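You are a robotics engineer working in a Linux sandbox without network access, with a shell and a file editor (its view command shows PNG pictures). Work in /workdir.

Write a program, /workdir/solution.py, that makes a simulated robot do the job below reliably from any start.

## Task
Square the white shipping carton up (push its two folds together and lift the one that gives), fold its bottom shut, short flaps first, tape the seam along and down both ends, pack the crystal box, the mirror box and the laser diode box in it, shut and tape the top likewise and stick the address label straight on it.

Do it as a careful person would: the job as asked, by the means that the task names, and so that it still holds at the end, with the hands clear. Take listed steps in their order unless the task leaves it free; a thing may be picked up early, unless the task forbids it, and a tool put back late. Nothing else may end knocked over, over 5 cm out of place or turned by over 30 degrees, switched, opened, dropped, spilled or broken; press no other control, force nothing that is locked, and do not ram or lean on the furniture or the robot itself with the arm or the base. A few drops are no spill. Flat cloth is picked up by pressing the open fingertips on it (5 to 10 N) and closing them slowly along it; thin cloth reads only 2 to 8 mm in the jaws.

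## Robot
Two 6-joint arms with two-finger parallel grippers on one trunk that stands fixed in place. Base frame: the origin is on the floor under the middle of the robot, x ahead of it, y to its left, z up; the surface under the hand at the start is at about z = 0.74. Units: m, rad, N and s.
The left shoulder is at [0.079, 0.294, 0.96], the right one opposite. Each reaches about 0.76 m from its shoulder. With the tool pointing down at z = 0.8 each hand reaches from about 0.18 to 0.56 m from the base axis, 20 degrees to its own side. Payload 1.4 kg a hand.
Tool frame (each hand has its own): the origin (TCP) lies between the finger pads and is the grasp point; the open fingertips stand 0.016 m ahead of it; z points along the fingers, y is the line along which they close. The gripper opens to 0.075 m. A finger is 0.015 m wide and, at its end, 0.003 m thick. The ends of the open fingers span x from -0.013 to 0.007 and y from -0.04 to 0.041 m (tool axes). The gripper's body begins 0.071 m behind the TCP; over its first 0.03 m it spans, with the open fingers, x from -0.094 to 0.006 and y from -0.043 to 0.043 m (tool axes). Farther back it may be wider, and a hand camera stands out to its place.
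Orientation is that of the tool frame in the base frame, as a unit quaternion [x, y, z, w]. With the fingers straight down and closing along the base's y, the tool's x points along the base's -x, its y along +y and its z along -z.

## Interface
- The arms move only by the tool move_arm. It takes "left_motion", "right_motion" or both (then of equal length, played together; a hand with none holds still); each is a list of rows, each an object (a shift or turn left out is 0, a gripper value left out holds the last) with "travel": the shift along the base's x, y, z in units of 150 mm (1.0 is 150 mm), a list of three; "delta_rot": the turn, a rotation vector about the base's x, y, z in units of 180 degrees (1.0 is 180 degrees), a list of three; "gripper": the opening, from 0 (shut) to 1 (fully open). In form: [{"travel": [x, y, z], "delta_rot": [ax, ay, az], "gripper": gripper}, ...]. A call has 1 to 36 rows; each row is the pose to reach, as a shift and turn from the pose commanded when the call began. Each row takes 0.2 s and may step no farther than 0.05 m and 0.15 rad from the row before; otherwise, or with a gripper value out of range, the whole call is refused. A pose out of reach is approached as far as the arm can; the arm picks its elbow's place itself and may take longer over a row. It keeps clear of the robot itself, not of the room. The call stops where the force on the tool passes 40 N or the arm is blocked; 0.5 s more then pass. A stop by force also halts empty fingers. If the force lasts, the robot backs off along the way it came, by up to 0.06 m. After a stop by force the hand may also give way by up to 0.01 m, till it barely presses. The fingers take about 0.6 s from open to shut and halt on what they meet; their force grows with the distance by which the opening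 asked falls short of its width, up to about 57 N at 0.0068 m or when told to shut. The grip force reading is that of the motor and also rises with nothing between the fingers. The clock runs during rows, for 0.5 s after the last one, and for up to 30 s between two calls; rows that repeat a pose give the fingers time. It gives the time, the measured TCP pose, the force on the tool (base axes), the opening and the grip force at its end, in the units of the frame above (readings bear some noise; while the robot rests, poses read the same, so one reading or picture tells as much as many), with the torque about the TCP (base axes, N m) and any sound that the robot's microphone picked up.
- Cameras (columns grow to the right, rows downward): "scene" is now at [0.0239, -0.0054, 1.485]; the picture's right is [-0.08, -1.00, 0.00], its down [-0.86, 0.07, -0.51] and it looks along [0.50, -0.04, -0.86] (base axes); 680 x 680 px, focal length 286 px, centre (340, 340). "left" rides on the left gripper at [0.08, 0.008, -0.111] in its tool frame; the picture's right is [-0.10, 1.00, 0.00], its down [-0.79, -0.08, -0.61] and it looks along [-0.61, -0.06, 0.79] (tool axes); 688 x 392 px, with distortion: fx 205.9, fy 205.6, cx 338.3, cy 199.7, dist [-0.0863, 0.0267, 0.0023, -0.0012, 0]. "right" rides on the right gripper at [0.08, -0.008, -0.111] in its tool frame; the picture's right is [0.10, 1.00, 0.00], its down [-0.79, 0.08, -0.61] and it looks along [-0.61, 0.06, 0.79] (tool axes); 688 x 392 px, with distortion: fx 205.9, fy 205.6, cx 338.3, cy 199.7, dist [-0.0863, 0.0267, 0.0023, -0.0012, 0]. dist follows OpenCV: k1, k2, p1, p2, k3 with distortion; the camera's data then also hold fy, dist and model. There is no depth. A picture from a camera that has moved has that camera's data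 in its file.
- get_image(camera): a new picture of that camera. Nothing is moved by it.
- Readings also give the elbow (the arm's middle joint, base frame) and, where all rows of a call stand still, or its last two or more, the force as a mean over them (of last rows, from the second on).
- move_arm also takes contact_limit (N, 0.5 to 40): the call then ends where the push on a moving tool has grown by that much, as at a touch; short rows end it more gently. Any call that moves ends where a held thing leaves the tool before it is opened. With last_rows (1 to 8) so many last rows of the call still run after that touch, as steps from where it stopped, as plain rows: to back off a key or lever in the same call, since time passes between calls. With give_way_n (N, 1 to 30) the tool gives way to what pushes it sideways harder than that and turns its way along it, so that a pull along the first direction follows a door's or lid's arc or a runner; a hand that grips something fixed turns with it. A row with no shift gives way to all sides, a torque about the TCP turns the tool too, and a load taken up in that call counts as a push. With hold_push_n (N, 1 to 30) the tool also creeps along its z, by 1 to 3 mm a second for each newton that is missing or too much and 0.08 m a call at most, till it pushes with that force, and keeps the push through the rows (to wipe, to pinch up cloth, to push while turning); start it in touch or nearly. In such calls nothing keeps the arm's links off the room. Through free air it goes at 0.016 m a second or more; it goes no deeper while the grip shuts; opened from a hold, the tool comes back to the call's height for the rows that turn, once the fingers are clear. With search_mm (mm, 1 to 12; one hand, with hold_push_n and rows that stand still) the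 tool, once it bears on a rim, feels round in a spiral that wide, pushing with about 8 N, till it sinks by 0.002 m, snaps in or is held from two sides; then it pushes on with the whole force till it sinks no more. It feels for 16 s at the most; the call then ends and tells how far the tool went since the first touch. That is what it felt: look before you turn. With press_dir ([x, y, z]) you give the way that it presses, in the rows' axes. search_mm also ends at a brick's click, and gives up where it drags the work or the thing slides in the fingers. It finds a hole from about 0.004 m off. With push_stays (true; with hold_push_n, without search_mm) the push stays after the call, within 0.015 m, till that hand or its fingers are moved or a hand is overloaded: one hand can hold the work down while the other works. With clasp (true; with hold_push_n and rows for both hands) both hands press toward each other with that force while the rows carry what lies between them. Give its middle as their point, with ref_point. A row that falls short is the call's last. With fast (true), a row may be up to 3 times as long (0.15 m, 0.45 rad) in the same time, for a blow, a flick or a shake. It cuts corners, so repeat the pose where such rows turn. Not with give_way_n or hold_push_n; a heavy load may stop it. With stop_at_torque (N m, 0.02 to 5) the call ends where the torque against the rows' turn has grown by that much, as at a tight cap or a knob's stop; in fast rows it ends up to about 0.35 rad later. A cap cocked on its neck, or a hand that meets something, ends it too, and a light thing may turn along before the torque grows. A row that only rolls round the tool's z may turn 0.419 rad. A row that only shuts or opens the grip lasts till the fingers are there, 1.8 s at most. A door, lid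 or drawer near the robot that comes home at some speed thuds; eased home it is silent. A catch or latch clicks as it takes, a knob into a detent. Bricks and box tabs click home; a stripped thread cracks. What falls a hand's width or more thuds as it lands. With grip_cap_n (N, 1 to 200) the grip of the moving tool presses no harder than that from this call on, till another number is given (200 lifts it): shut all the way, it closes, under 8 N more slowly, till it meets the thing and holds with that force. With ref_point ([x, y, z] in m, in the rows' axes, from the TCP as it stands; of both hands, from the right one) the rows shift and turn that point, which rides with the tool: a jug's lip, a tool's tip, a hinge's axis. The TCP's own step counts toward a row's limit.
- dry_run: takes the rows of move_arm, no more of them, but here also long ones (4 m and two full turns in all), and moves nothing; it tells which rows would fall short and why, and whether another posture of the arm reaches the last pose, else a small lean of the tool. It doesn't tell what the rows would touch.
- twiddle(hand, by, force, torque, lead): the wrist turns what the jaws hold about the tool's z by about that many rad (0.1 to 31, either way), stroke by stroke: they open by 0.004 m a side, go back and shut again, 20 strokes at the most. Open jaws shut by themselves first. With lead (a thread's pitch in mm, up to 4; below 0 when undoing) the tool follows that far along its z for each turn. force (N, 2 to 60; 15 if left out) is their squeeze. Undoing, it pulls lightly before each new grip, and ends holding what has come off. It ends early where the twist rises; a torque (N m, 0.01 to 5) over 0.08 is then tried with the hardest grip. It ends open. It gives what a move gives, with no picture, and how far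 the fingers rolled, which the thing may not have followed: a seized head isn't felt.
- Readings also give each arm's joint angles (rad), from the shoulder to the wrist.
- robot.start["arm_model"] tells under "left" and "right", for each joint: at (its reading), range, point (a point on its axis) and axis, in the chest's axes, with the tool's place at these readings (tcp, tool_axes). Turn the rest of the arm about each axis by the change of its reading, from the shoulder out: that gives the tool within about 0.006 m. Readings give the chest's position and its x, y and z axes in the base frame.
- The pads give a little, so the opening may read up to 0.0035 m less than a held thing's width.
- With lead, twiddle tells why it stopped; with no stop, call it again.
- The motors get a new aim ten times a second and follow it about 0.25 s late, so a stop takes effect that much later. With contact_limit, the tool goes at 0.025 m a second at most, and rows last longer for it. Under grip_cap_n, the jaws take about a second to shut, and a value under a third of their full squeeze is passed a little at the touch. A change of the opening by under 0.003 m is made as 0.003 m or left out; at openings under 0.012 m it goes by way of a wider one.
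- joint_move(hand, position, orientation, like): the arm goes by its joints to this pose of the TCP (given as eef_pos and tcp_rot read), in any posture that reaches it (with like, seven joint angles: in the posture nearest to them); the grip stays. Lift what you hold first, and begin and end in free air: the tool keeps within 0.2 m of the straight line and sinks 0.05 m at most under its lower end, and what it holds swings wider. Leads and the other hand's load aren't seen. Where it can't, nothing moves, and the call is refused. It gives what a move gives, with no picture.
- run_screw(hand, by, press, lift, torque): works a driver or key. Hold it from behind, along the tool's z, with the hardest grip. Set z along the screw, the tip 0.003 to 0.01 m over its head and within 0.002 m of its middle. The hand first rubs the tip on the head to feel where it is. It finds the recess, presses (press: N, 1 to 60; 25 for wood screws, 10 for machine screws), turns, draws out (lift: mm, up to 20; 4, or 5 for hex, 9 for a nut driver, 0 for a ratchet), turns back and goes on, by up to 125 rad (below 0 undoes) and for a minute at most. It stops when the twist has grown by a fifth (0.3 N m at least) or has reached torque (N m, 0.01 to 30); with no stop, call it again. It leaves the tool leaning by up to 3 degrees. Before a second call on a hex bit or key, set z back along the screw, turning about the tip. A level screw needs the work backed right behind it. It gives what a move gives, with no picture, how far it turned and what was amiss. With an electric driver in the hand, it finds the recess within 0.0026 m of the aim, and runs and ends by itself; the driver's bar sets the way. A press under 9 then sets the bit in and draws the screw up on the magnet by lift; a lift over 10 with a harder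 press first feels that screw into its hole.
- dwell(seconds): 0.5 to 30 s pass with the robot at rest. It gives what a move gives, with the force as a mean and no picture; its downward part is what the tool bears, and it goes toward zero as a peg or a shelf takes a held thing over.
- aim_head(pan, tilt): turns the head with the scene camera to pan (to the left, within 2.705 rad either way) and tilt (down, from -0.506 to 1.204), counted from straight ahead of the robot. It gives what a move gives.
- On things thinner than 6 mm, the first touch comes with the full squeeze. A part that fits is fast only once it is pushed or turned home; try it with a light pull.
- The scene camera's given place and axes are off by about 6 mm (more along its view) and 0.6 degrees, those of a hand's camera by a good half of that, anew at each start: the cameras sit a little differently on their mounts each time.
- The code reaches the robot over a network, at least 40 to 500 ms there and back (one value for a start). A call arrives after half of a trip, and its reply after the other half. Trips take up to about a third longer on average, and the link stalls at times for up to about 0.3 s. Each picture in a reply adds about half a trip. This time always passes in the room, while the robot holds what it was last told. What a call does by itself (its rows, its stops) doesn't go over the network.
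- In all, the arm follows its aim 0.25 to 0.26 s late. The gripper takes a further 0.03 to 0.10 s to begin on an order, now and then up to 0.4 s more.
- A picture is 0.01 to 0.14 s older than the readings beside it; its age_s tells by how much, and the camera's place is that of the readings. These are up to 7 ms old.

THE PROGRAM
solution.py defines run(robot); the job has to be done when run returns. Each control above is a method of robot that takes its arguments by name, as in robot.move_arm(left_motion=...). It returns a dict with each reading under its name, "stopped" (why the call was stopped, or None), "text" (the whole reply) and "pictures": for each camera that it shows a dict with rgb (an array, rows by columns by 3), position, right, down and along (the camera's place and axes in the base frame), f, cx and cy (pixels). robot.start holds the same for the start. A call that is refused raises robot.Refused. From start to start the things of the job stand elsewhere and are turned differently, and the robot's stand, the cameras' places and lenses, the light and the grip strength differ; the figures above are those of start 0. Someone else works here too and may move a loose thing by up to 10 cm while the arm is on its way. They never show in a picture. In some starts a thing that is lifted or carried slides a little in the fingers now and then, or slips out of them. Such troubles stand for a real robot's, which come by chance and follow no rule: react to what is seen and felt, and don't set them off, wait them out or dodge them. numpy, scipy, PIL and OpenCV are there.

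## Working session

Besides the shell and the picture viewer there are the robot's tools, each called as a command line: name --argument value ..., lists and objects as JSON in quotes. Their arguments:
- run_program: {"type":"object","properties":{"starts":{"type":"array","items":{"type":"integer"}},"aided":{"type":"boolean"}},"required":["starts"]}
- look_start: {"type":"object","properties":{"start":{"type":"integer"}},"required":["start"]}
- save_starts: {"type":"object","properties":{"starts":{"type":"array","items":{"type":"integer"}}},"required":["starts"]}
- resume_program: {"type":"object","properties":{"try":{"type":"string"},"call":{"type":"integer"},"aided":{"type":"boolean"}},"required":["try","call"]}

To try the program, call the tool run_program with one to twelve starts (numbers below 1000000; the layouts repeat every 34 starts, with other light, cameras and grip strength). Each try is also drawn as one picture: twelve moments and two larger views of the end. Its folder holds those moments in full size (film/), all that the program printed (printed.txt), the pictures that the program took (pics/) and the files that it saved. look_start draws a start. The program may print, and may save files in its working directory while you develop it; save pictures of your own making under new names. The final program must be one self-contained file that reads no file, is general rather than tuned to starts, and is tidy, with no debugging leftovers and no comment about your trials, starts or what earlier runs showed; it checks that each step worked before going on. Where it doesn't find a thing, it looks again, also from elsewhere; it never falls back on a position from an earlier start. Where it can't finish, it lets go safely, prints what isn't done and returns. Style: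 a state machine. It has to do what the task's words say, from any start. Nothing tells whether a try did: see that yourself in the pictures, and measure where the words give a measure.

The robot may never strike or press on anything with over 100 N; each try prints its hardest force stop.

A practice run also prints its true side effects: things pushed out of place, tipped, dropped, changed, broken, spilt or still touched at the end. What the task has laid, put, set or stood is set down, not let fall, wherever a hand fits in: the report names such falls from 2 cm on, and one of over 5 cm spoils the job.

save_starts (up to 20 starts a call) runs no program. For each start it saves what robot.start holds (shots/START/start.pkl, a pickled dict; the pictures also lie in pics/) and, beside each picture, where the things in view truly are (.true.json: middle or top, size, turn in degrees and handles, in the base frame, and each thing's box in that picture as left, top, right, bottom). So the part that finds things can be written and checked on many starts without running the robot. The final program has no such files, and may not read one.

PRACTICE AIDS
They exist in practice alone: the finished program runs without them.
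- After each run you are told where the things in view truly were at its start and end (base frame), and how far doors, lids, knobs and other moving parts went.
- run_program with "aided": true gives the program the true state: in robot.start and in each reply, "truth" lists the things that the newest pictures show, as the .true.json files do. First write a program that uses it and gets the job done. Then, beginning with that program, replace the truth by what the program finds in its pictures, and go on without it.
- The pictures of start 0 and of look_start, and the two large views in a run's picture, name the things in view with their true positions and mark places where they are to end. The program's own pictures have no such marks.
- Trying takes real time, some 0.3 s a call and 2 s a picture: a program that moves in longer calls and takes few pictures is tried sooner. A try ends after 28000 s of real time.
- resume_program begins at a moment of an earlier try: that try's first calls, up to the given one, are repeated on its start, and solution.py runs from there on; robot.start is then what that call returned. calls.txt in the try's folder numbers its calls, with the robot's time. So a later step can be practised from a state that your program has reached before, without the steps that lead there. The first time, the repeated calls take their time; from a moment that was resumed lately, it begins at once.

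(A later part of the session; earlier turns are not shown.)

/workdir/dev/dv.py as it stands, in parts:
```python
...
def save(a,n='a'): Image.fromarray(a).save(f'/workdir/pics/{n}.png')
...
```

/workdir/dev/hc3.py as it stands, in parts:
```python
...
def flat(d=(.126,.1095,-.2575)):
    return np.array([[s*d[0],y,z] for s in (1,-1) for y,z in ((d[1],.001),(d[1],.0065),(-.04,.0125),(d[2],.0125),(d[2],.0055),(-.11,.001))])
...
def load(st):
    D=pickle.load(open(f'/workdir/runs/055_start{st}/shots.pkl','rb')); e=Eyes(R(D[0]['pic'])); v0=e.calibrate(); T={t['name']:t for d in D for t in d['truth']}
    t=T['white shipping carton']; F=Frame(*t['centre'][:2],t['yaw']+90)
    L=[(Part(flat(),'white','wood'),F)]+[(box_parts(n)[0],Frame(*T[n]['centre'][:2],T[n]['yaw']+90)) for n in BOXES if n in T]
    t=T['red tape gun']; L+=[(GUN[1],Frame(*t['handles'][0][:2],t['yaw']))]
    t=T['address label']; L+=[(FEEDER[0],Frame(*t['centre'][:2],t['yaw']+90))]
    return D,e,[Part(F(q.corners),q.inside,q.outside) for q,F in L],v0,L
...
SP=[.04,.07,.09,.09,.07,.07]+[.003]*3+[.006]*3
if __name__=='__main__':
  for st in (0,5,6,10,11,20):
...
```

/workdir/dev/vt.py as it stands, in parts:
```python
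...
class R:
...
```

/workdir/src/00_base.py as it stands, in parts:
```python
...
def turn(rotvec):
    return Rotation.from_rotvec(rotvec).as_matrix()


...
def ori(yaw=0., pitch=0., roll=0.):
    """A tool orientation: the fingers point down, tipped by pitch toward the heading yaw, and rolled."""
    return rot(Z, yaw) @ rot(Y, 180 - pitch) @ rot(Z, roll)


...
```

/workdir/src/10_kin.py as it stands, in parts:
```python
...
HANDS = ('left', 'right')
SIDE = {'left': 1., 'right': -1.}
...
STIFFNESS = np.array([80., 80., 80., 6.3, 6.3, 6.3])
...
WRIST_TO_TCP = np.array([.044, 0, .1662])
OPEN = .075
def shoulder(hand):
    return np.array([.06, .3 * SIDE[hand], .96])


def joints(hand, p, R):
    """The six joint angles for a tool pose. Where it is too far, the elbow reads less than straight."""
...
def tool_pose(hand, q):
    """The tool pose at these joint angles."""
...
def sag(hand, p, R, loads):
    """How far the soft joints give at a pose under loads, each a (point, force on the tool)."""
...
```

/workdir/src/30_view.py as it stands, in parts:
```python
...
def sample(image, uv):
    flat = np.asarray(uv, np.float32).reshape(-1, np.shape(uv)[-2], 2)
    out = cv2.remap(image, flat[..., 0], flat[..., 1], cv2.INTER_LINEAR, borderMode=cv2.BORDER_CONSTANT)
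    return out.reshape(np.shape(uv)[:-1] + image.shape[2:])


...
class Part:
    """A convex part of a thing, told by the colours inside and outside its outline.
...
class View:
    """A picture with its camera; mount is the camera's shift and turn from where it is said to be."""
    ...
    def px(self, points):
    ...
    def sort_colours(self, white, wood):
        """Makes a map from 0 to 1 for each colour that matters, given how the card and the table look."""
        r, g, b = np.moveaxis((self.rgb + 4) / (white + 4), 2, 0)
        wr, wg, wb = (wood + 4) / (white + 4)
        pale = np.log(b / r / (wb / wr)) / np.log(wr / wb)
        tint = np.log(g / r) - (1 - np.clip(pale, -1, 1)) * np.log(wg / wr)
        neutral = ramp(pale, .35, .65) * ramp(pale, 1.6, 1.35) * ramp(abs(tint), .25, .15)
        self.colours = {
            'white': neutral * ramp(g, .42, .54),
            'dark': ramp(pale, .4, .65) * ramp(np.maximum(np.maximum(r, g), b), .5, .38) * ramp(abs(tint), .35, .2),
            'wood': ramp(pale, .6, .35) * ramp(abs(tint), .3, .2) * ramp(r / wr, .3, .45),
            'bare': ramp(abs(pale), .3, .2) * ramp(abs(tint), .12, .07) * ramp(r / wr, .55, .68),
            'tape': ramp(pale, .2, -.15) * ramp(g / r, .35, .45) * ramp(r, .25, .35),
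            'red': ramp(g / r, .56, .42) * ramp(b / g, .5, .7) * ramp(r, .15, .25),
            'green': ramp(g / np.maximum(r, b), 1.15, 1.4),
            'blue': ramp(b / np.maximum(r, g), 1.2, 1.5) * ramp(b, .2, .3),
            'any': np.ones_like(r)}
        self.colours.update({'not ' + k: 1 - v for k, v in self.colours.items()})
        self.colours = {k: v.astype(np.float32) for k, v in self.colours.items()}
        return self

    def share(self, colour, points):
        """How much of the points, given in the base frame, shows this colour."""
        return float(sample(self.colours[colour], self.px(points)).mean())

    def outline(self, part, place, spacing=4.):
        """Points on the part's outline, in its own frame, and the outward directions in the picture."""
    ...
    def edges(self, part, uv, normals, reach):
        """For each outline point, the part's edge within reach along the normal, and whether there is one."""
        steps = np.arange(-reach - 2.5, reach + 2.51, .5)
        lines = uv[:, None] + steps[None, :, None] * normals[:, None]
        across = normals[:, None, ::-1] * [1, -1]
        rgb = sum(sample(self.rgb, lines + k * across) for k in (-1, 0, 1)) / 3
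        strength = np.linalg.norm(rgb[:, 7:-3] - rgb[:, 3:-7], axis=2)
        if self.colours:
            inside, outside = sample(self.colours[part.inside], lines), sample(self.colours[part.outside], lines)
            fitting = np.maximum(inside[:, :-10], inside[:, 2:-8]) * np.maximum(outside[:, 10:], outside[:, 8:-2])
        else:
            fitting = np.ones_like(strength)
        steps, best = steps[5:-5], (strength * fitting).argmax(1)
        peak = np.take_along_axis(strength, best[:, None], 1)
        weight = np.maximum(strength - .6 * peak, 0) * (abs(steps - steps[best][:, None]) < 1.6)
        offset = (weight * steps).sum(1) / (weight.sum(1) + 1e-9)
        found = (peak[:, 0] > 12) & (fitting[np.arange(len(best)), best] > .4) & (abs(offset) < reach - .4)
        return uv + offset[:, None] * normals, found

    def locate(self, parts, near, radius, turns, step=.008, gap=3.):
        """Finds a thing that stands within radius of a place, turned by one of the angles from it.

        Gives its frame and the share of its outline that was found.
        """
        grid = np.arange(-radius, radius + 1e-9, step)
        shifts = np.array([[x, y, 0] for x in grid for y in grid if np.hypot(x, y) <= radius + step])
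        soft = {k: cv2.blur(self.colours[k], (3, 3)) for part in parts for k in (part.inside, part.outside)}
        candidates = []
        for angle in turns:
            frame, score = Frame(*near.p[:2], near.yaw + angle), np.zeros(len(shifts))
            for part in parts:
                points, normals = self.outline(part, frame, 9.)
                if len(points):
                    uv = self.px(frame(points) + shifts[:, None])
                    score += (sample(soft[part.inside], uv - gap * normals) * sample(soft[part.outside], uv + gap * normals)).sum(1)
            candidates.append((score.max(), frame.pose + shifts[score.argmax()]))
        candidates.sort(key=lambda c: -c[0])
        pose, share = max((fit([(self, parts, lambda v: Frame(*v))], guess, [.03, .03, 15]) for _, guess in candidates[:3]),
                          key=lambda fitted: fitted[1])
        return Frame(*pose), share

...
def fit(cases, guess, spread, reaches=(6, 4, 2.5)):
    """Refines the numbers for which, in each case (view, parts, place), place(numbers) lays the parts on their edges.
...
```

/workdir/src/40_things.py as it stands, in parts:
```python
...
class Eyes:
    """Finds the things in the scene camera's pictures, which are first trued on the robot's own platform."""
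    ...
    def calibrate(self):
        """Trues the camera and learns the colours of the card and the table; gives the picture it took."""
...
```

View /workdir/pics/a.png

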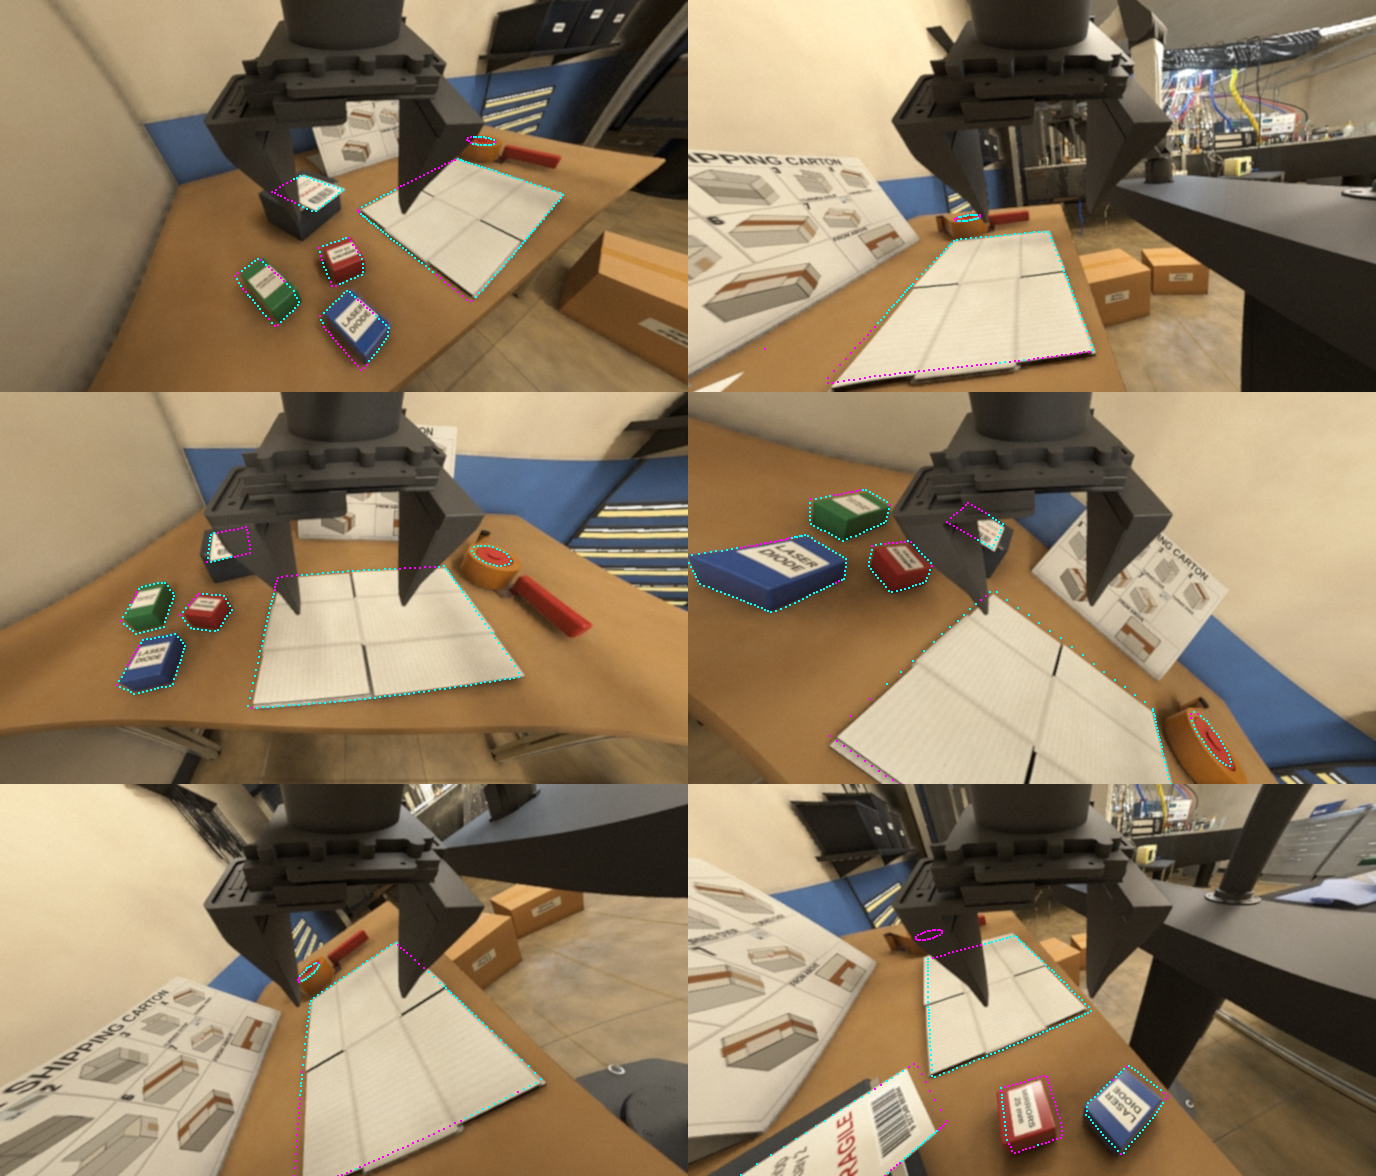

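```bash
cd /workdir/dev; cat > hc5.py <<'P'
from hc3 import *
def parts_for(st):
    D,e,parts,v0,L=load(st); F=L[0][1]
    return D,e,parts
def grav(cam,q):
    # torque of hand (0.9kg near the wrist) and forearm
    p,Rr=tool_pose(cam,q); return sag(cam,p,Rr,[(p-Rr@[0,0,.11],-9*Z),(p-Rr@WRIST_TO_TCP,-8*Z)])*STIFFNESS
def mk(cam,d,e,parts,prev,mode):
    v=View(d['pic']).sort_colours(e.white,e.wood); rd=d['read']; p=np.array(rd[cam+'_eef_pos']); Rr=Rotation.from_quat(rd[cam+'_tcp_rot']).as_matrix(); q=joints(cam,p,Rr)
    c,C=Rr.T@(v.p-p),Rr.T@v.R; g=grav(cam,q); sg=np.sign(q-prev)
    ex={'none':0*g,'flex':g/np.array([1,4,3,1,1,1]),'back':sg,'gain':q-np.radians([0,20,100,45,0,0]),'base':0*g}[mode]
    def place(m):
        pt,Rt=tool_pose(cam,q+m[:6]+m[12:]*ex)
        if mode=='base': pt=shoulder(cam)+turn(m[15:]*.5)@(pt-shoulder(cam))+m[12:15]*.3; Rt=turn(m[15:]*.5)@Rt
        cp=pt+Rt@(c+m[6:9]); CR=Rt@C@turn(m[9:12])
        return lambda P:v.p+(P-cp)@CR@v.R.T
    return (v,parts,place),q
for st,cam in ((0,'left'),(10,'left'),(20,'left'),(0,'right'),(6,'right')):
    D,e,parts=parts_for(st)
    for mode,ms in (('none',.1),('none',1),('flex',.1),('back',.1),('gain',.1),('base',.1)):
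        prev=joints(cam,*D[0]['aim'][cam]); C=[]
        for d in D:
            if d['cam']==cam: c,prev=mk(cam,d,e,parts,prev,mode); C.append(c)
        sp=np.array(SP+[.02]*6); sp[6:12]*=ms
        m,sh=fit(C,np.zeros(18),sp,(30,18,12,8,6,4,3))
        print(st,cam[0],mode,f'{sh:.2f}',np.degrees(m[:6]).round(1),(m[6:9]*1e3).round(1),np.degrees(m[12:]).round(1))
P
python3 hc5.py
```

```text
0 l none 0.19 [-0.4  3.8 -4.5  5.9  4.8  1. ] [ 2.2 -0.9 -0.7] [0. 0. 0. 0. 0. 0.]
0 l none 0.18 [-0.2  4.6 -5.4  6.   4.6  1.6] [ 6.4 -0.  -2.9] [0. 0. 0. 0. 0. 0.]
0 l flex 0.20 [ 0.3  7.  -5.6  6.2  4.   1.8] [ 0.7 -0.4  0. ] [ 0.  -1.9  0.5 -0.2  0.5 -7.1]
0 l back 0.23 [-0.2  3.9 -4.5  5.7  4.8  1.2] [ 1.3 -1.1 -1.5] [-0.1 -0.1  0.1 -0.   0.5 -0. ]
0 l gain 0.25 [-1.5  5.3 -6.1  6.6  4.   1.9] [ 2.4  1.  -0.7] [-2.3  0.   1.3  0.5 -0.3 -0.1]
0 l base 0.29 [-0.5  0.3 -0.3  5.2  3.3  1.1] [ 2.5  0.6 -0.8] [ 3.7 -1.4 -0.4  1.2  0.1 -0.1]
10 l none 0.19 [-0.8 -3.   2.7 -4.2  2.7 -6.2] [ 1.5 -1.2 -2. ] [0. 0. 0. 0. 0. 0.]
10 l none 0.25 [-1.2 -0.5  2.  -5.6  2.4 -6.8] [  7.4  -6.1 -14.7] [0. 0. 0. 0. 0. 0.]
10 l flex 0.25 [-1.8 -6.7  7.5 -5.2  3.5 -7. ] [ 1.8 -0.  -1. ] [ 0.   1.7 -2.2  1.1 -1.4  4.4]
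10 l back 0.25 [-2.  -3.9  3.9 -5.3  3.4 -6.8] [ 3.9  0.4 -2.4] [-0.3 -0.1 -0.1  0.2 -0.2 -0.4]
10 l gain 0.27 [-1.1 -5.2  5.6 -5.9  3.4 -6.4] [ 0.4 -0.4 -0.7] [ 1.   1.2 -0.7 -0.6 -1.1  0.7]
10 l base 0.34 [-0.   2.6 -0.7 -5.3  3.8 -5.5] [ 1.7  1.2 -2.7] [-5.  -0.8  2.1 -1.5 -1.9  0. ]
20 l none 0.24 [-0.7 -0.4  0.7 -0.5  2.4  4.4] [ 0.4 -0.6 -4. ] [0. 0. 0. 0. 0. 0.]
20 l none 0.24 [-0.7  1.5 -1.4  0.3  2.3  4. ] [ 4.5 -2.7 -9.5] [0. 0. 0. 0. 0. 0.]
20 l flex 0.27 [-0.5 -0.6 -1.5  0.5  2.2  4.2] [ 2.2 -2.6 -1.7] [ 0.   0.3  0.6  0.7  1.8 -3.4]
20 l back 0.29 [-1.1  0.3 -0.6  0.4  2.6  3.7] [ 0.5 -0.9 -4.4] [-0.1 -0.  -0.1 -0.3  0.1 -0.1]
20 l gain 0.28 [-1.3  0.3 -1.5  1.5  2.3  4.1] [ 2.1 -2.8 -1. ] [-1.   0.5  0.2 -0.9 -1.1 -0.1]
20 l base 0.33 [-0.2  1.5  1.3 -1.4  2.1  4.2] [ 3.3 -1.5 -5.4] [ 0.4 -1.4  2.1 -0.3 -1.6 -0. ]
0 r none 0.31 [ 0.  -2.7  4.  -4.9  0.7  0.4] [3.  2.6 1. ] [0. 0. 0. 0. 0. 0.]
0 r none 0.37 [-0.2 -2.4  2.5 -3.5  0.6  0.3] [10.3  5.5  9.4] [0. 0. 0. 0. 0. 0.]
0 r flex 0.35 [ 0.1 -4.1  2.7 -5.3  0.7  0.6] [2.6 2.7 0.7] [-0.   1.1  1.3 -0.6 -0.2  1.7]
0 r back 0.32 [-0.4 -2.8  4.5 -5.2  0.9  0.1] [1.7 3.2 0.2] [-0.   0.1 -0.   0.1 -0.1 -0. ]
0 r gain 0.34 [-0.2 -2.7  4.7 -5.3  0.8  0.4] [1.7 2.5 0.1] [ 0.4  0.6 -0.3  0.4 -0.3  0.2]
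0 r base 0.37 [-0.2  1.4 -0.3 -3.5  0.4  0.3] [0.8 3.1 0.5] [-3.7 -0.2 -2.4  0.7 -4.  -0. ]
6 r none 0.30 [-1.5  2.3 -2.   3.   1.8  0.9] [-1.3 -1.4 -0.8] [0. 0. 0. 0. 0. 0.]
6 r none 0.32 [-1.1  0.3 -0.4  3.   1.6  1.2] [-6.3 -3.2  3.5] [0. 0. 0. 0. 0. 0.]
6 r flex 0.31 [-2.1 -0.4  2.9  3.7  1.8  0.1] [ 0.1 -0.1  0.4] [ 0.   2.5 -4.3  1.3  0.7 -5.5]
6 r back 0.37 [-1.3  2.1 -1.1  1.8  1.7  0.7] [-0.5 -1.2 -0.5] [-0.2 -0.   0.  -0.   0.4 -0.2]
6 r gain 0.33 [-1.3  2.7 -2.2  2.9  1.6  0.7] [-0.3 -0.9  0.6] [-0.8  2.2  0.7 -0.2  1.3 -0.5]
6 r base 0.39 [-1.   0.3  0.7  2.6  1.9  1.1] [ 1.1 -1.3 -0.9] [ 2.2 -0.  -1.4 -0.1 -2.2 -0.1]
```

```bash
cd /workdir/dev; cat > hc6.py <<'P'
from hc3 import *
def mk(cam,d,e,parts,prev,modes):
    v=View(d['pic']).sort_colours(e.white,e.wood); rd=d['read']; p=np.array(rd[cam+'_eef_pos']); Rr=Rotation.from_quat(rd[cam+'_tcp_rot']).as_matrix(); q=joints(cam,p,Rr)
    c,C=Rr.T@(v.p-p),Rr.T@v.R; sg=np.sign(q-prev); S0=turn(q[0]*Z)
    def place(m):
        M=dict(zip(modes,m[6:].reshape(-1,3))); z=np.zeros(3); g=lambda k:M.get(k,z)
        pt,Rt=tool_pose(cam,q+m[:6]+np.r_[g('b1'),g('b2')]*sg+np.r_[g('g1'),g('g2')]*(q-np.radians([0,20,100,45,0,0])))
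        if 'about' in M: pt=tool_pose(cam,q+np.r_[m[:3],0,0,0])[0]
        pt=shoulder(cam)+turn(g('br'))@(pt-shoulder(cam))+g('bt')+S0@g('st'); Rt=turn(g('br'))@Rt
        cp=pt+Rt@(c+g('tt')); CR=Rt@C@turn(g('cr'))
        return lambda P:v.p+(P-cp)@CR@v.R.T
    return (v,parts,place),q
for st,cam in ((0,'left'),(10,'left'),(20,'left'),(0,'right')):
    D,e,parts,_,_=load(st)
    for modes in (('bt',),('bt','tt'),('bt','br'),('st',),('about','tt'),('bt','tt','b1','b2'),('bt','tt','g1','g2','br','cr','b1','b2','st')):
        prev=joints(cam,*D[0]['aim'][cam]); C=[]
        for d in D:
            if d['cam']==cam: c,prev=mk(cam,d,e,parts,prev,modes); C.append(c)
        sp=np.array(SP[:6]+[.01]*3*len(modes))
        m,sh=fit(C,0*sp,sp,(30,18,12,8,6,4,3))
        print(st,cam[0],f'{sh:.2f}',np.degrees(m[:6]).round(1),*[f'{k}{(v*1e3).round().astype(int)}' for k,v in zip(modes,m[6:].reshape(-1,3))][:4])
    tot=[]
    for v,pp,pl in C:
        f=lambda k:(lambda P:v.p+(pl(m)(P)-v.p-k[:3])@turn(k[3:])); k,s=fit([(v,pp,f)],np.zeros(6),[.005]*3+[.02]*3,(8,6,4,3)); tot.append((s,np.linalg.norm(k[:3])*1e3))
    print('   free',np.round(np.mean(tot,0),2))
P
python3 hc6.py
```

```text
0 l 0.24 [-0.3  0.9 -1.7  6.5  3.7  1.5] bt[16 -5 -8]
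0 l 0.27 [-0.6  1.6 -1.   5.3  3.7  1. ] bt[19 -6 -1] tt[ 4  1 -2]
0 l 0.25 [-0.3 -0.1 -1.4  6.6  3.3  1.3] bt[ 17  -6 -10] br[14 -2  0]
0 l 0.21 [ 0.   0.5 -2.   7.3  3.7  1.5] st[ 18   3 -11]
0 l 0.18 [2.  3.  0.2 2.6 3.9 3.4] about[0 0 0] tt[  1   4 -19]
0 l 0.29 [-0.7  2.  -1.3  5.4  3.7  1. ] bt[18 -5  1] tt[ 3  1 -2] b1[-2 -1  1] b2[ 0 -1  1]
0 l 0.32 [-0.8  0.5 -0.6  5.4  3.5  1. ] bt[19 -5 -1] tt[ 2  0 -1] g1[-4  9  1] g2[-2 -1  3]
   free [0.4  3.76]
10 l 0.30 [ 0.5  0.9 -1.  -4.2  3.5 -5.3] bt[-25  -7  12]
10 l 0.33 [ 0.1  0.6 -1.  -4.1  3.3 -5.6] bt[-20  -4   0] tt[  1   1 -12]
10 l 0.31 [ 0.4  1.2 -0.9 -4.3  3.5 -5.4] bt[-26  -6   9] br[-2 -9  0]
10 l 0.25 [-0.2  0.   1.7 -6.9  4.  -5.2] st[-17 -18  14]
10 l 0.25 [-0.3  1.2 -1.8 -4.2  3.3 -5.6] about[0 0 0] tt[  3  -7 -10]
10 l 0.36 [ 0.1  1.6 -0.1 -5.8  3.5 -5.5] bt[-24  -5  13] tt[ 2  2 -7] b1[-2 -1 -1] b2[0 2 0]
10 l 0.39 [ 0.1  1.9  0.3 -5.9  3.6 -5.3] bt[-21  -6  10] tt[ 5  2 -1] g1[  4 -12 -13] g2[-12  -8   0]
   free [0.42 3.98]
20 l 0.27 [-0.2  0.6  1.  -0.9  2.6  4.4] bt[-2 -9 12]
20 l 0.33 [-0.2  1.3  0.2 -0.4  2.2  4.3] bt[ 4 -8  6] tt[  4  -3 -10]
20 l 0.28 [-0.1 -1.   2.  -1.1  2.1  4.4] bt[ -2 -11   9] br[17 -5  0]
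20 l 0.25 [-0.3 -1.1  2.  -0.8  2.6  4.5] st[ 6 -7  5]
20 l 0.23 [-0.   0.9 -0.8  0.3  2.7  4.8] about[0 0 0] tt[ 4  0 -7]
20 l 0.34 [-0.2  1.3 -0.  -0.5  2.2  4.4] bt[ 3 -7  4] tt[  4  -3 -11] b1[-1  0  0] b2[1 2 0]
20 l 0.37 [-0.2  0.3  0.8  0.1  2.4  4.3] bt[ 4 -7  1] tt[ 3 -1 -6] g1[ 1 14 -3] g2[-9 -3  2]
   free [0.4  3.95]
0 r 0.30 [-0.  -2.7  3.2 -4.3  0.7  0.4] bt[-7  2 -5]
0 r 0.35 [ 0.1 -2.2  1.2 -2.5  0.8  0.5] bt[-4 -4 -7] tt[2 6 4]
0 r 0.34 [-0.4 -0.1  2.6 -5.2  0.4 -0. ] bt[-15   5  -8] br[ 12 -31   0]
0 r 0.26 [ 0.4 -5.   3.6 -3.5  0.9  0.9] st[ -7  -3 -18]
0 r 0.30 [ 0.  -0.5 -0.2 -2.9  0.8  0.4] about[0 0 0] tt[5 6 8]
0 r 0.36 [-0.  -1.5 -0.9 -1.7  0.7  0.4] bt[-15  -3 -18] tt[-1  7  1] b1[-1  2  0] b2[ 1  7 -2]
0 r 0.40 [-0.2  2.3 -1.6 -2.4  0.3 -0. ] bt[-10  -8  -4] tt[3 7 7] g1[ 0  9 -4] g2[-16 -10  -2]
   free [0.42 2.98]
```

```bash
cd /workdir/dev; cat > hc7.py <<'P'
from hc3 import *
from PIL import ImageDraw
def fing(p,s): 
    g=OPEN/2
    return np.array([[p[0],s*g,.016],[p[1],s*g,.016],[p[0],s*(g+p[2]),.016],[p[1],s*(g+p[2]),.016],[p[3],s*g,-.02],[p[4],s*g,-.02],[p[5],s*(g+p[6]),-.02],[p[7],s*(g+p[8]),-.02]])
V=[]
for i in range(12):
    D=pickle.load(open(f'/workdir/runs/054_start{i}/shots.pkl','rb')); e=Eyes(R(D[0]['pic'])); e.calibrate()
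    for d in D:
        cam=d['cam']
        if cam=='scene': continue
        v=View(d['pic']).sort_colours(e.white,e.wood); rd=d['read']; p=np.array(rd[cam+'_eef_pos']); Rr=Rotation.from_quat(rd[cam+'_tcp_rot']).as_matrix(); V.append((i,cam,v,p,Rr))
W=Image.new('RGB',(1500,900))
p0=[-.002,.006,.002,-.04,.006,-.04,.003,.006,.018]
for j,(i,cam,v,p,Rr) in enumerate(V[:6]):
    im=Image.fromarray(v.rgb.astype('uint8')).resize((688*2,392*2),Image.BICUBIC); d=ImageDraw.Draw(im)
    for s in (1,-1):
        uv=v.px(p+fing(p0,s)@Rr.T)*2+.5
        for a,b in ((0,1),(1,3),(0,4),(1,5),(2,6),(3,7)): d.line((*uv[a],*uv[b]),fill=[(0,255,255),(255,0,255),(0,255,0),(255,255,0)][a])
    W.paste(im.rotate(180).crop((430,80,930,530)),((j%3)*500,(j//3)*450))
W.save('/workdir/pics/a.png')
P
python3 hc7.py
```

```text
(no output)
```

View /workdir/pics/a.png

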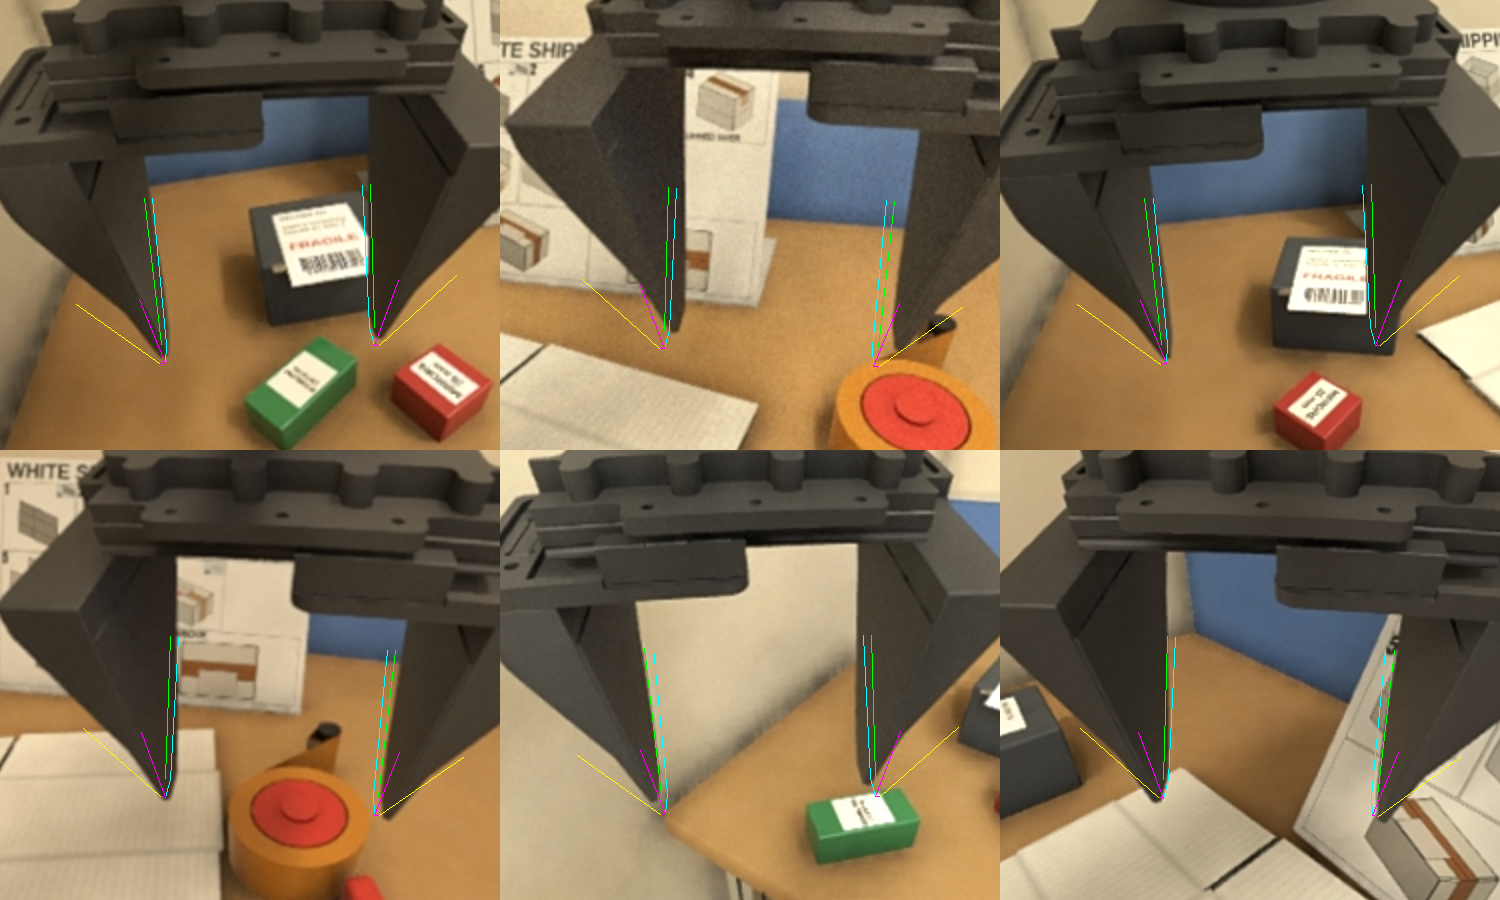

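```bash
cd /workdir/dev; cat > hc8.py <<'P'
from hc3 import *
def fing(p):
    g=OPEN/2
    return [Part(np.array([[p[0],s*(g+p[5]),.016],[p[0],s*(g+p[1]),.016],[-.035,s*(g+p[2]),-.02],[.006,s*(g+p[3]),-.02]]),'dark','not dark') for s in (1,-1)]
V=[]
for i in range(12):
    D=pickle.load(open(f'/workdir/runs/054_start{i}/shots.pkl','rb')); e=Eyes(R(D[0]['pic'])); e.calibrate()
    for d in D:
        cam=d['cam']
        if cam=='scene': continue
        v=View(d['pic']).sort_colours(e.white,e.wood); rd=d['read']; p=np.array(rd[cam+'_eef_pos']); Rr=Rotation.from_quat(rd[cam+'_tcp_rot']).as_matrix(); V.append((i,cam,v,p,Rr))
def pl(v,p,Rr):
    c,C=Rr.T@(v.p-p),Rr.T@v.R
    return lambda m:(lambda P:v.p+(P-c-m[:3])@C@turn(m[3:])@v.R.T)
P0=np.array([.004,.002,0,.011,0,0]); sp=np.array([.004]*3+[.004]*3); M=np.zeros((24,6))
for it in range(3):
    sh=[]; obs=[]
    for k,(i,cam,v,p,Rr) in enumerate(V):
        M[k],s=fit([(v,fing(P0),pl(v,p,Rr))],np.zeros(6),sp,(16,10,6,3)); sh.append(s)
        for j,part in enumerate(fing(P0)):
            F=pl(v,p,Rr)(M[k]); pts,n=v.outline(part,F); m,ok=v.edges(part,v.px(F(pts)),n,4); C=part.corners
            W=np.linalg.lstsq(np.c_[C,np.ones(len(C))].T,np.c_[pts,np.ones(len(pts))].T,rcond=None)[0].T; obs.append((k,j,W[ok],n[ok],m[ok]))
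    def res(x):
        P=fing(x[:6]); MM=x[6:].reshape(-1,6)
        return np.concatenate([((V[k][2].px(pl(*V[k][2:])(MM[k])(W@P[j].corners))-m)*n).sum(1) for k,j,W,n,m in obs if len(W)]+[(MM/sp).ravel()*.5,(x[:6]-P0)*10])
    x=least_squares(res,np.r_[P0,M.ravel()],loss='soft_l1',f_scale=.5,x_scale=.01,max_nfev=10).x; P0=x[:6]
    print(P0.round(4),np.round(sh,2),np.median(abs(res(x))))
for (i,cam,*_),m in zip(V,M): print(i,cam[0],(m[:3]*1e3).round().astype(int),end='; ')
P
python3 hc8.py
```

```text
[ 0.0042  0.0033  0.0009  0.0089 -0.     -0.0012] [0.39 0.41 0.44 0.46 0.5  0.47 0.33 0.38 0.44 0.35 0.45 0.48 0.47 0.54 0.44 0.48 0.42 0.48 0.46 0.46 0.5  0.43 0.42 0.47] 0.265090597797167
[ 0.0047  0.0026  0.0002  0.0086 -0.     -0.002 ] [0.44 0.58 0.54 0.62 0.63 0.62 0.39 0.4  0.54 0.35 0.6  0.6  0.62 0.65 0.5  0.6  0.54 0.63 0.55 0.61 0.6  0.61 0.51 0.61] 0.2463299158588706
[ 0.006   0.0023  0.0003  0.0097 -0.     -0.0023] [0.43 0.58 0.52 0.61 0.63 0.63 0.38 0.39 0.59 0.36 0.6  0.6  0.6  0.65 0.55 0.61 0.51 0.64 0.52 0.62 0.62 0.6  0.51 0.62] 0.26327497553110824
0 l [1 1 0]; 0 r [1 6 6]; 1 l [ 3  1 -4]; 1 r [-4  3  1]; 2 l [ 4 -3 -1]; 2 r [-5  1  3]; 3 l [-2  4 -1]; 3 r [ 3  3 -3]; 4 l [ 2  2 -5]; 4 r [ 4  0 -3]; 5 l [-3 -2  1]; 5 r [-2  2  1]; 6 l [-3  2  4]; 6 r [ 1 -1 -1]; 7 l [-2  1 -5]; 7 r [-4  1  5]; 8 l [ 0 -5  1]; 8 r [-1 -3  1]; 9 l [ 2 -3 -2]; 9 r [-6 -3 -3]; 10 l [ 1  2 -4]; 10 r [-6 -2  5]; 11 l [ 3  2 -4]; 11 r [ 1 -4  2]; 
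```

```bash
cd /workdir/dev; cat > hc9.py <<'P'
from hc3 import *
import itertools
FING=[Part(np.array([[.005,s*(OPEN/2-.001),.016],[.005,s*(OPEN/2+.0025),.016],[-.035,s*OPEN/2,-.02],[.006,s*(OPEN/2+.0095),-.02]]),'dark','not dark') for s in (1,-1)]
SP=np.array([.015,.015,.015,.07,.07,.07,.015,.015,.015,.004,.004,.004,.005,.005,.005])
def mk(cam,d,e,parts):
    v=View(d['pic']).sort_colours(e.white,e.wood); rd=d['read']; p=np.array(rd[cam+'_eef_pos']); Rr=Rotation.from_quat(rd[cam+'_tcp_rot']).as_matrix(); q=joints(cam,p,Rr)
    c,C=Rr.T@(v.p-p),Rr.T@v.R
    def own(m): return lambda P:v.p+(P-c-m[9:12])@C@turn(m[12:])@v.R.T
    def room(m):
        pt,Rt=tool_pose(cam,q+m[:6]); f=own(m); return lambda P:f((P-pt-m[6:9])@Rt)
    return [(v,parts,room),(v,FING,own)],q
tcp=lambda cam,q,m:tool_pose(cam,q+m[:6])[0]+m[6:9]
RE=(30,18,12,8,5,3,2.5)
if __name__=='__main__':
  ALL=[]
  for st in (0,5,6,10,11,20):
    D,e,parts,v0,L=load(st)
    for cam in HANDS:
        C,Q=zip(*[mk(cam,d,e,parts) for d in D if d['cam']==cam]); m,sh=fit(sum(C,[]),0*SP,SP,RE); ALL.append((st,cam,C,Q,m,L[0][1],v0))
        print(st,cam[0],f'{sh:.2f}',np.degrees(m[:6]).round(1),(m[6:12]*1e3).round().astype(int))
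  d=np.array([.126,.1095,-.2575,0,0]); 
  def fl(d): return flat(d)+np.array([[0,0,d[3] if z>.006 else d[4]] for x,y,z in flat()])
  for reach in (6,3):
    obs=[]
    for st,cam,C,Q,m,F,v0 in ALL:
      for v,pl in [(c[0][0],c[0][2](m)) for c in C]+[(v0,lambda P:P)]:
        part=Part(fl(d),'white','wood'); G=lambda P,pl=pl,F=F:pl(F(P)); pts,n=v.outline(part,G)
        if not len(pts): continue
        mm,ok=v.edges(part,v.px(G(pts)),n,reach); K=part.corners
        W=np.linalg.lstsq(np.c_[K,np.ones(len(K))].T,np.c_[pts,np.ones(len(pts))].T,rcond=None)[0].T; obs.append((v,G,W[ok],n[ok],mm[ok]))
    res=lambda d:np.concatenate([((v.px(G(W@fl(d)))-mm)*n).sum(1) for v,G,W,n,mm in obs if len(W)])
    d=least_squares(res,d,loss='cauchy',f_scale=.7,x_scale=.01).x; print(d.round(4),np.median(abs(res(d))))
  for sub in ((0,1,3,6),(1,3,5,6),(1,2,3,4),(0,1,2,3,5),(1,3,4,5,6),(0,3,4),(0,1,3,4,5,6)):
    E=[]
    for st,cam,C,Q,m,F,v0 in ALL:
        m2,_=fit(sum([C[i] for i in sub],[]),0*SP,SP,RE); E.append(np.mean([np.linalg.norm(tcp(cam,q,m)-tcp(cam,q,m2))*1e3 for q in Q]))
    print(sub,np.round(E,1))
P
python3 hc9.py
```

```text
0 l 0.31 [-0.7  0.4 -0.2  5.2  3.5  0.8] [20 -6 -4  1  1 -2]
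0 r 0.40 [ 0.2 -2.4  1.  -2.1  0.7  0.2] [-5 -4 -8  3  7  6]
5 l 0.29 [ 0.7  1.3 -0.2 -4.7 -1.6  2.1] [-18   0   8  -2  -3   0]
5 r 0.44 [-0.1 -1.   1.   1.8 -0.2 -8.1] [13  5 -5 -1  3  0]
6 l 0.31 [ 0.6  1.4  0.  -0.9 -1.1  0.2] [-2  1  8 -2  0  3]
6 r 0.41 [-1.  -1.3  1.9  2.3  2.1  0.5] [18 -3 -5  2  1 -1]
10 l 0.36 [-0.1  1.1 -0.5 -4.8  3.5 -5.3] [-22  -5   7   4   0  -6]
10 r 0.40 [-0.7 -1.4  0.6  2.   0.7 -1.4] [ 8  1 -6 -5 -1  3]
11 l 0.33 [ 0.8  1.4 -0.9  2.6 -1.6  2.4] [ 7  1  2  4  1 -5]
11 r 0.43 [-0.7 -1.4  0.9 -0.   1.2 -0.2] [ 1  3 -4  1 -4  1]
20 l 0.35 [-0.2  0.8  0.7 -0.6  2.2  4.3] [ 3 -8  7  3 -1 -8]
20 r 0.42 [-0.4 -0.5  1.1  0.5 -0.1 -1.1] [ 9  3  2  1  1 -4]
[ 0.1264  0.1077 -0.2583 -0.0019  0.0033] 0.6678296467302033
[ 0.1267  0.1092 -0.2578 -0.0026  0.0049] 0.6548494831565101
(0, 1, 3, 6) [1.8 3.7 2.2 2.2 3.9 3.2 3.3 3.7 4.2 2.3 1.5 2.7]
(1, 3, 5, 6) [1.6 1.3 2.8 2.2 3.5 0.6 2.7 2.2 2.1 1.9 2.3 1.4]
(1, 2, 3, 4) [2.2 3.1 2.5 4.7 1.6 2.2 3.  3.2 2.2 1.8 2.6 3.3]
(0, 1, 2, 3, 5) [1.7 1.2 2.1 2.1 1.2 0.7 1.8 2.  1.3 1.4 3.6 1.6]
(1, 3, 4, 5, 6) [1.3 1.3 2.  2.2 2.3 0.9 2.3 1.3 2.2 1.6 0.8 0.9]
(0, 3, 4) [3.9 3.4 2.8 3.7 2.1 2.1 2.  2.9 2.8 0.9 1.1 2.1]
(0, 1, 3, 4, 5, 6) [1.7 0.4 1.3 0.5 0.7 0.7 0.5 0.2 1.6 0.9 1.  0.7]
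```

```bash
cd /workdir/dev; cat > hc10.py <<'P'
from hc9 import *
import hc3
def fl(d): return np.array([[s*d[0],y,z] for s in (1,-1) for y,z in ((d[1],d[3]),(-.04,d[4]),(d[2],d[5]))])
d=np.array([.1267,.1092,-.2578,.005,.01,.01])
DATA={st:load(st) for st in (0,5,6,10,11,20)}
for it in range(3):
  ALL=[]
  for st,(D,e,parts,v0,L) in DATA.items():
    parts=[Part(L[0][1](fl(d)),'white','wood')]+parts[1:]
    for cam in HANDS:
        C,Q=zip(*[mk(cam,x,e,parts) for x in D if x['cam']==cam]); m,sh=fit(sum(C,[]),0*SP,SP,RE); ALL.append((st,cam,C,Q,m,L[0][1],v0,sh))
  for cam in HANDS:
    M=np.array([a[4] for a in ALL if a[1]==cam]); print(cam,np.mean([a[7] for a in ALL if a[1]==cam]).round(3),np.degrees(M[:,:6].mean(0)).round(1),(M[:,6:12].mean(0)*1e3).round(1),'sd',np.degrees(M[:,:3].std(0)).round(1))
  obs=[]
  for st,cam,C,Q,m,F,v0,_ in ALL:
      for v,pl in [(c[0][0],c[0][2](m)) for c in C]+[(v0,lambda P:P)]:
        part=Part(fl(d),'white','wood'); G=lambda P,pl=pl,F=F:pl(F(P)); pts,n=v.outline(part,G)
        if not len(pts): continue
        mm,ok=v.edges(part,v.px(G(pts)),n,4); K=part.corners
        W=np.linalg.lstsq(np.c_[K,np.ones(len(K))].T,np.c_[pts,np.ones(len(pts))].T,rcond=None)[0].T; obs.append((v,G,W[ok],n[ok],mm[ok]))
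  res=lambda d:np.concatenate([((v.px(G(W@fl(d)))-mm)*n).sum(1) for v,G,W,n,mm in obs if len(W)])
  d=least_squares(res,d,loss='cauchy',f_scale=.7,x_scale=.01).x; print(d.round(4),np.median(abs(res(d))))
for st,cam,C,Q,m,F,v0,sh in ALL:
    w=[([.4,-.075+.1*SIDE[cam],.9],ori(-90*SIDE[cam],45)),([.4,.2*SIDE[cam],.76],ori(0,10))]
    print(st,cam[0],np.degrees(m[:6]).round(1),(m[6:12]*1e3).round().astype(int),[((tcp(cam,joints(cam,np.array(p),R_),m)-p)*1e3).round().astype(int).tolist() for p,R_ in w])
P
python3 hc10.py
```

```text
bash:  6543 Killed                     python3 hc10.py
```

```bash
cd /workdir; python3 - <<'P'
s=open('src/30_view.py').read()
s=s.replace("""        self.colours.update({'not ' + k: 1 - v for k, v in self.colours.items()})
""","")
s=s.replace('''    def share(self, colour, points):
        """How much of the points, given in the base frame, shows this colour."""
        return float(sample(self.colours[colour], self.px(points)).mean())
''','''    def map(self, colour):
        return 1 - self.colours[colour[4:]] if colour.startswith('not ') else self.colours[colour]

    def share(self, colour, points):
        """How much of the points, given in the base frame, shows this colour."""
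        return float(sample(self.map(colour), self.px(points)).mean())
''')
s=s.replace("sample(self.colours[part.inside], lines), sample(self.colours[part.outside], lines)","sample(self.map(part.inside), lines), sample(self.map(part.outside), lines)")
s=s.replace("cv2.blur(self.colours[k], (3, 3))","cv2.blur(self.map(k), (3, 3))")
open('src/30_view.py','w').write(s)
s=open('dev/hc9.py').read()
s=s.replace("    c,C=Rr.T@(v.p-p),Rr.T@v.R\n","    c,C=Rr.T@(v.p-p),Rr.T@v.R; [v.colours.pop(k) for k in ('bare','tape','any')]\n")
open('dev/hc9.py','w').write(s)
s=open('dev/hc10.py').read()
s=s.replace("  ALL=[]\n","  ALL=obs=C=None; ALL=[]\n")
open('dev/hc10.py','w').write(s)
P
cd dev; python3 hc10.py
```

```text
left 0.348 [ 0.2  1.4 -0.2 -0.6  0.9  0.6] [-1.3 -3.9  6.8  1.1 -0.2 -3.2] sd [0.5 0.4 0.5]
right 0.438 [-0.4 -1.   1.4  0.1  0.6 -1.8] [ 7.6  1.4 -2.   0.3  1.3  0.3] sd [0.3 0.9 0.4]
[ 0.1267  0.1089 -0.2577  0.0046  0.0078  0.0104] 0.5850158206691017
left 0.357 [ 0.2  1.5 -0.2 -0.6  0.9  0.7] [-1.1 -3.9  7.1  1.1 -0.3 -3.3] sd [0.5 0.4 0.4]
right 0.442 [-0.4 -1.   1.4  0.2  0.6 -1.7] [ 7.8  1.4 -2.3  0.2  1.2  0.4] sd [0.3 0.8 0.4]
[ 0.1268  0.1088 -0.2577  0.0045  0.0069  0.0105] 0.5820099778827221
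left 0.358 [ 0.2  1.4 -0.2 -0.6  0.9  0.6] [-1.  -3.8  7.2  1.1 -0.3 -3.3] sd [0.5 0.5 0.4]
right 0.444 [-0.4 -1.   1.4  0.2  0.6 -1.7] [ 7.8  1.3 -2.4  0.2  1.2  0.4] sd [0.3 0.8 0.3]
[ 0.1268  0.1088 -0.2577  0.0044  0.0061  0.0105] 0.5757543800821602
0 l [-0.8  0.8 -0.1  5.   3.6  0.9] [22 -6 -1  1  1 -2] [[8, 7, -16], [1, 7, -4]]
0 r [ 0.1 -2.7  1.9 -2.7  0.5  0.3] [-4 -2 -6  3  6  6] [[-1, 0, 3], [3, 2, 4]]
5 l [ 0.7  2.3 -0.4 -4.9 -1.5  2.1] [-17  -2  14  -2  -3   0] [[1, -9, 8], [-2, -4, 2]]
5 r [-0.2 -0.8  1.3  1.2 -0.3 -8.3] [12  7 -3 -1  3 -1] [[8, 4, -5], [1, -5, -3]]
6 l [ 0.5  1.4 -0.2 -0.5 -1.1 -0.2] [-1  1  6 -2  0  3] [[1, 1, 0], [-2, 1, -1]]
6 r [-0.9 -0.7  1.7  2.2  1.9  0.4] [19 -2 -3  2  1 -2] [[3, -5, -3], [0, -7, -3]]
10 l [-0.   1.4 -0.4 -5.   3.5 -5.3] [-21  -6  10   3   0  -7] [[-2, -9, 5], [1, -6, 3]]
10 r [-0.5 -0.7  0.9  1.1  0.6 -1.2] [ 8  0 -3 -5 -1  3] [[1, -2, -2], [0, -4, -2]]
11 l [ 0.8  1.7 -0.6  2.2 -1.6  1.9] [ 8  0  6  3  1 -6] [[4, 4, -4], [-2, 4, -2]]
11 r [-0.7 -0.9  1.5 -0.9  1.2 -0.1] [ 4  2  1  1 -4  0] [[1, 1, 1], [0, 1, 1]]
20 l [-0.1  1.1  0.6 -0.7  2.3  4.4] [ 3 -9  8  3 -1 -9] [[8, -4, -5], [-1, 1, 0]]
20 r [-0.3 -0.4  1.1  0.2 -0.2 -1.5] [ 8  3  1  2  2 -4] [[3, 0, -3], [1, -3, -1]]
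```

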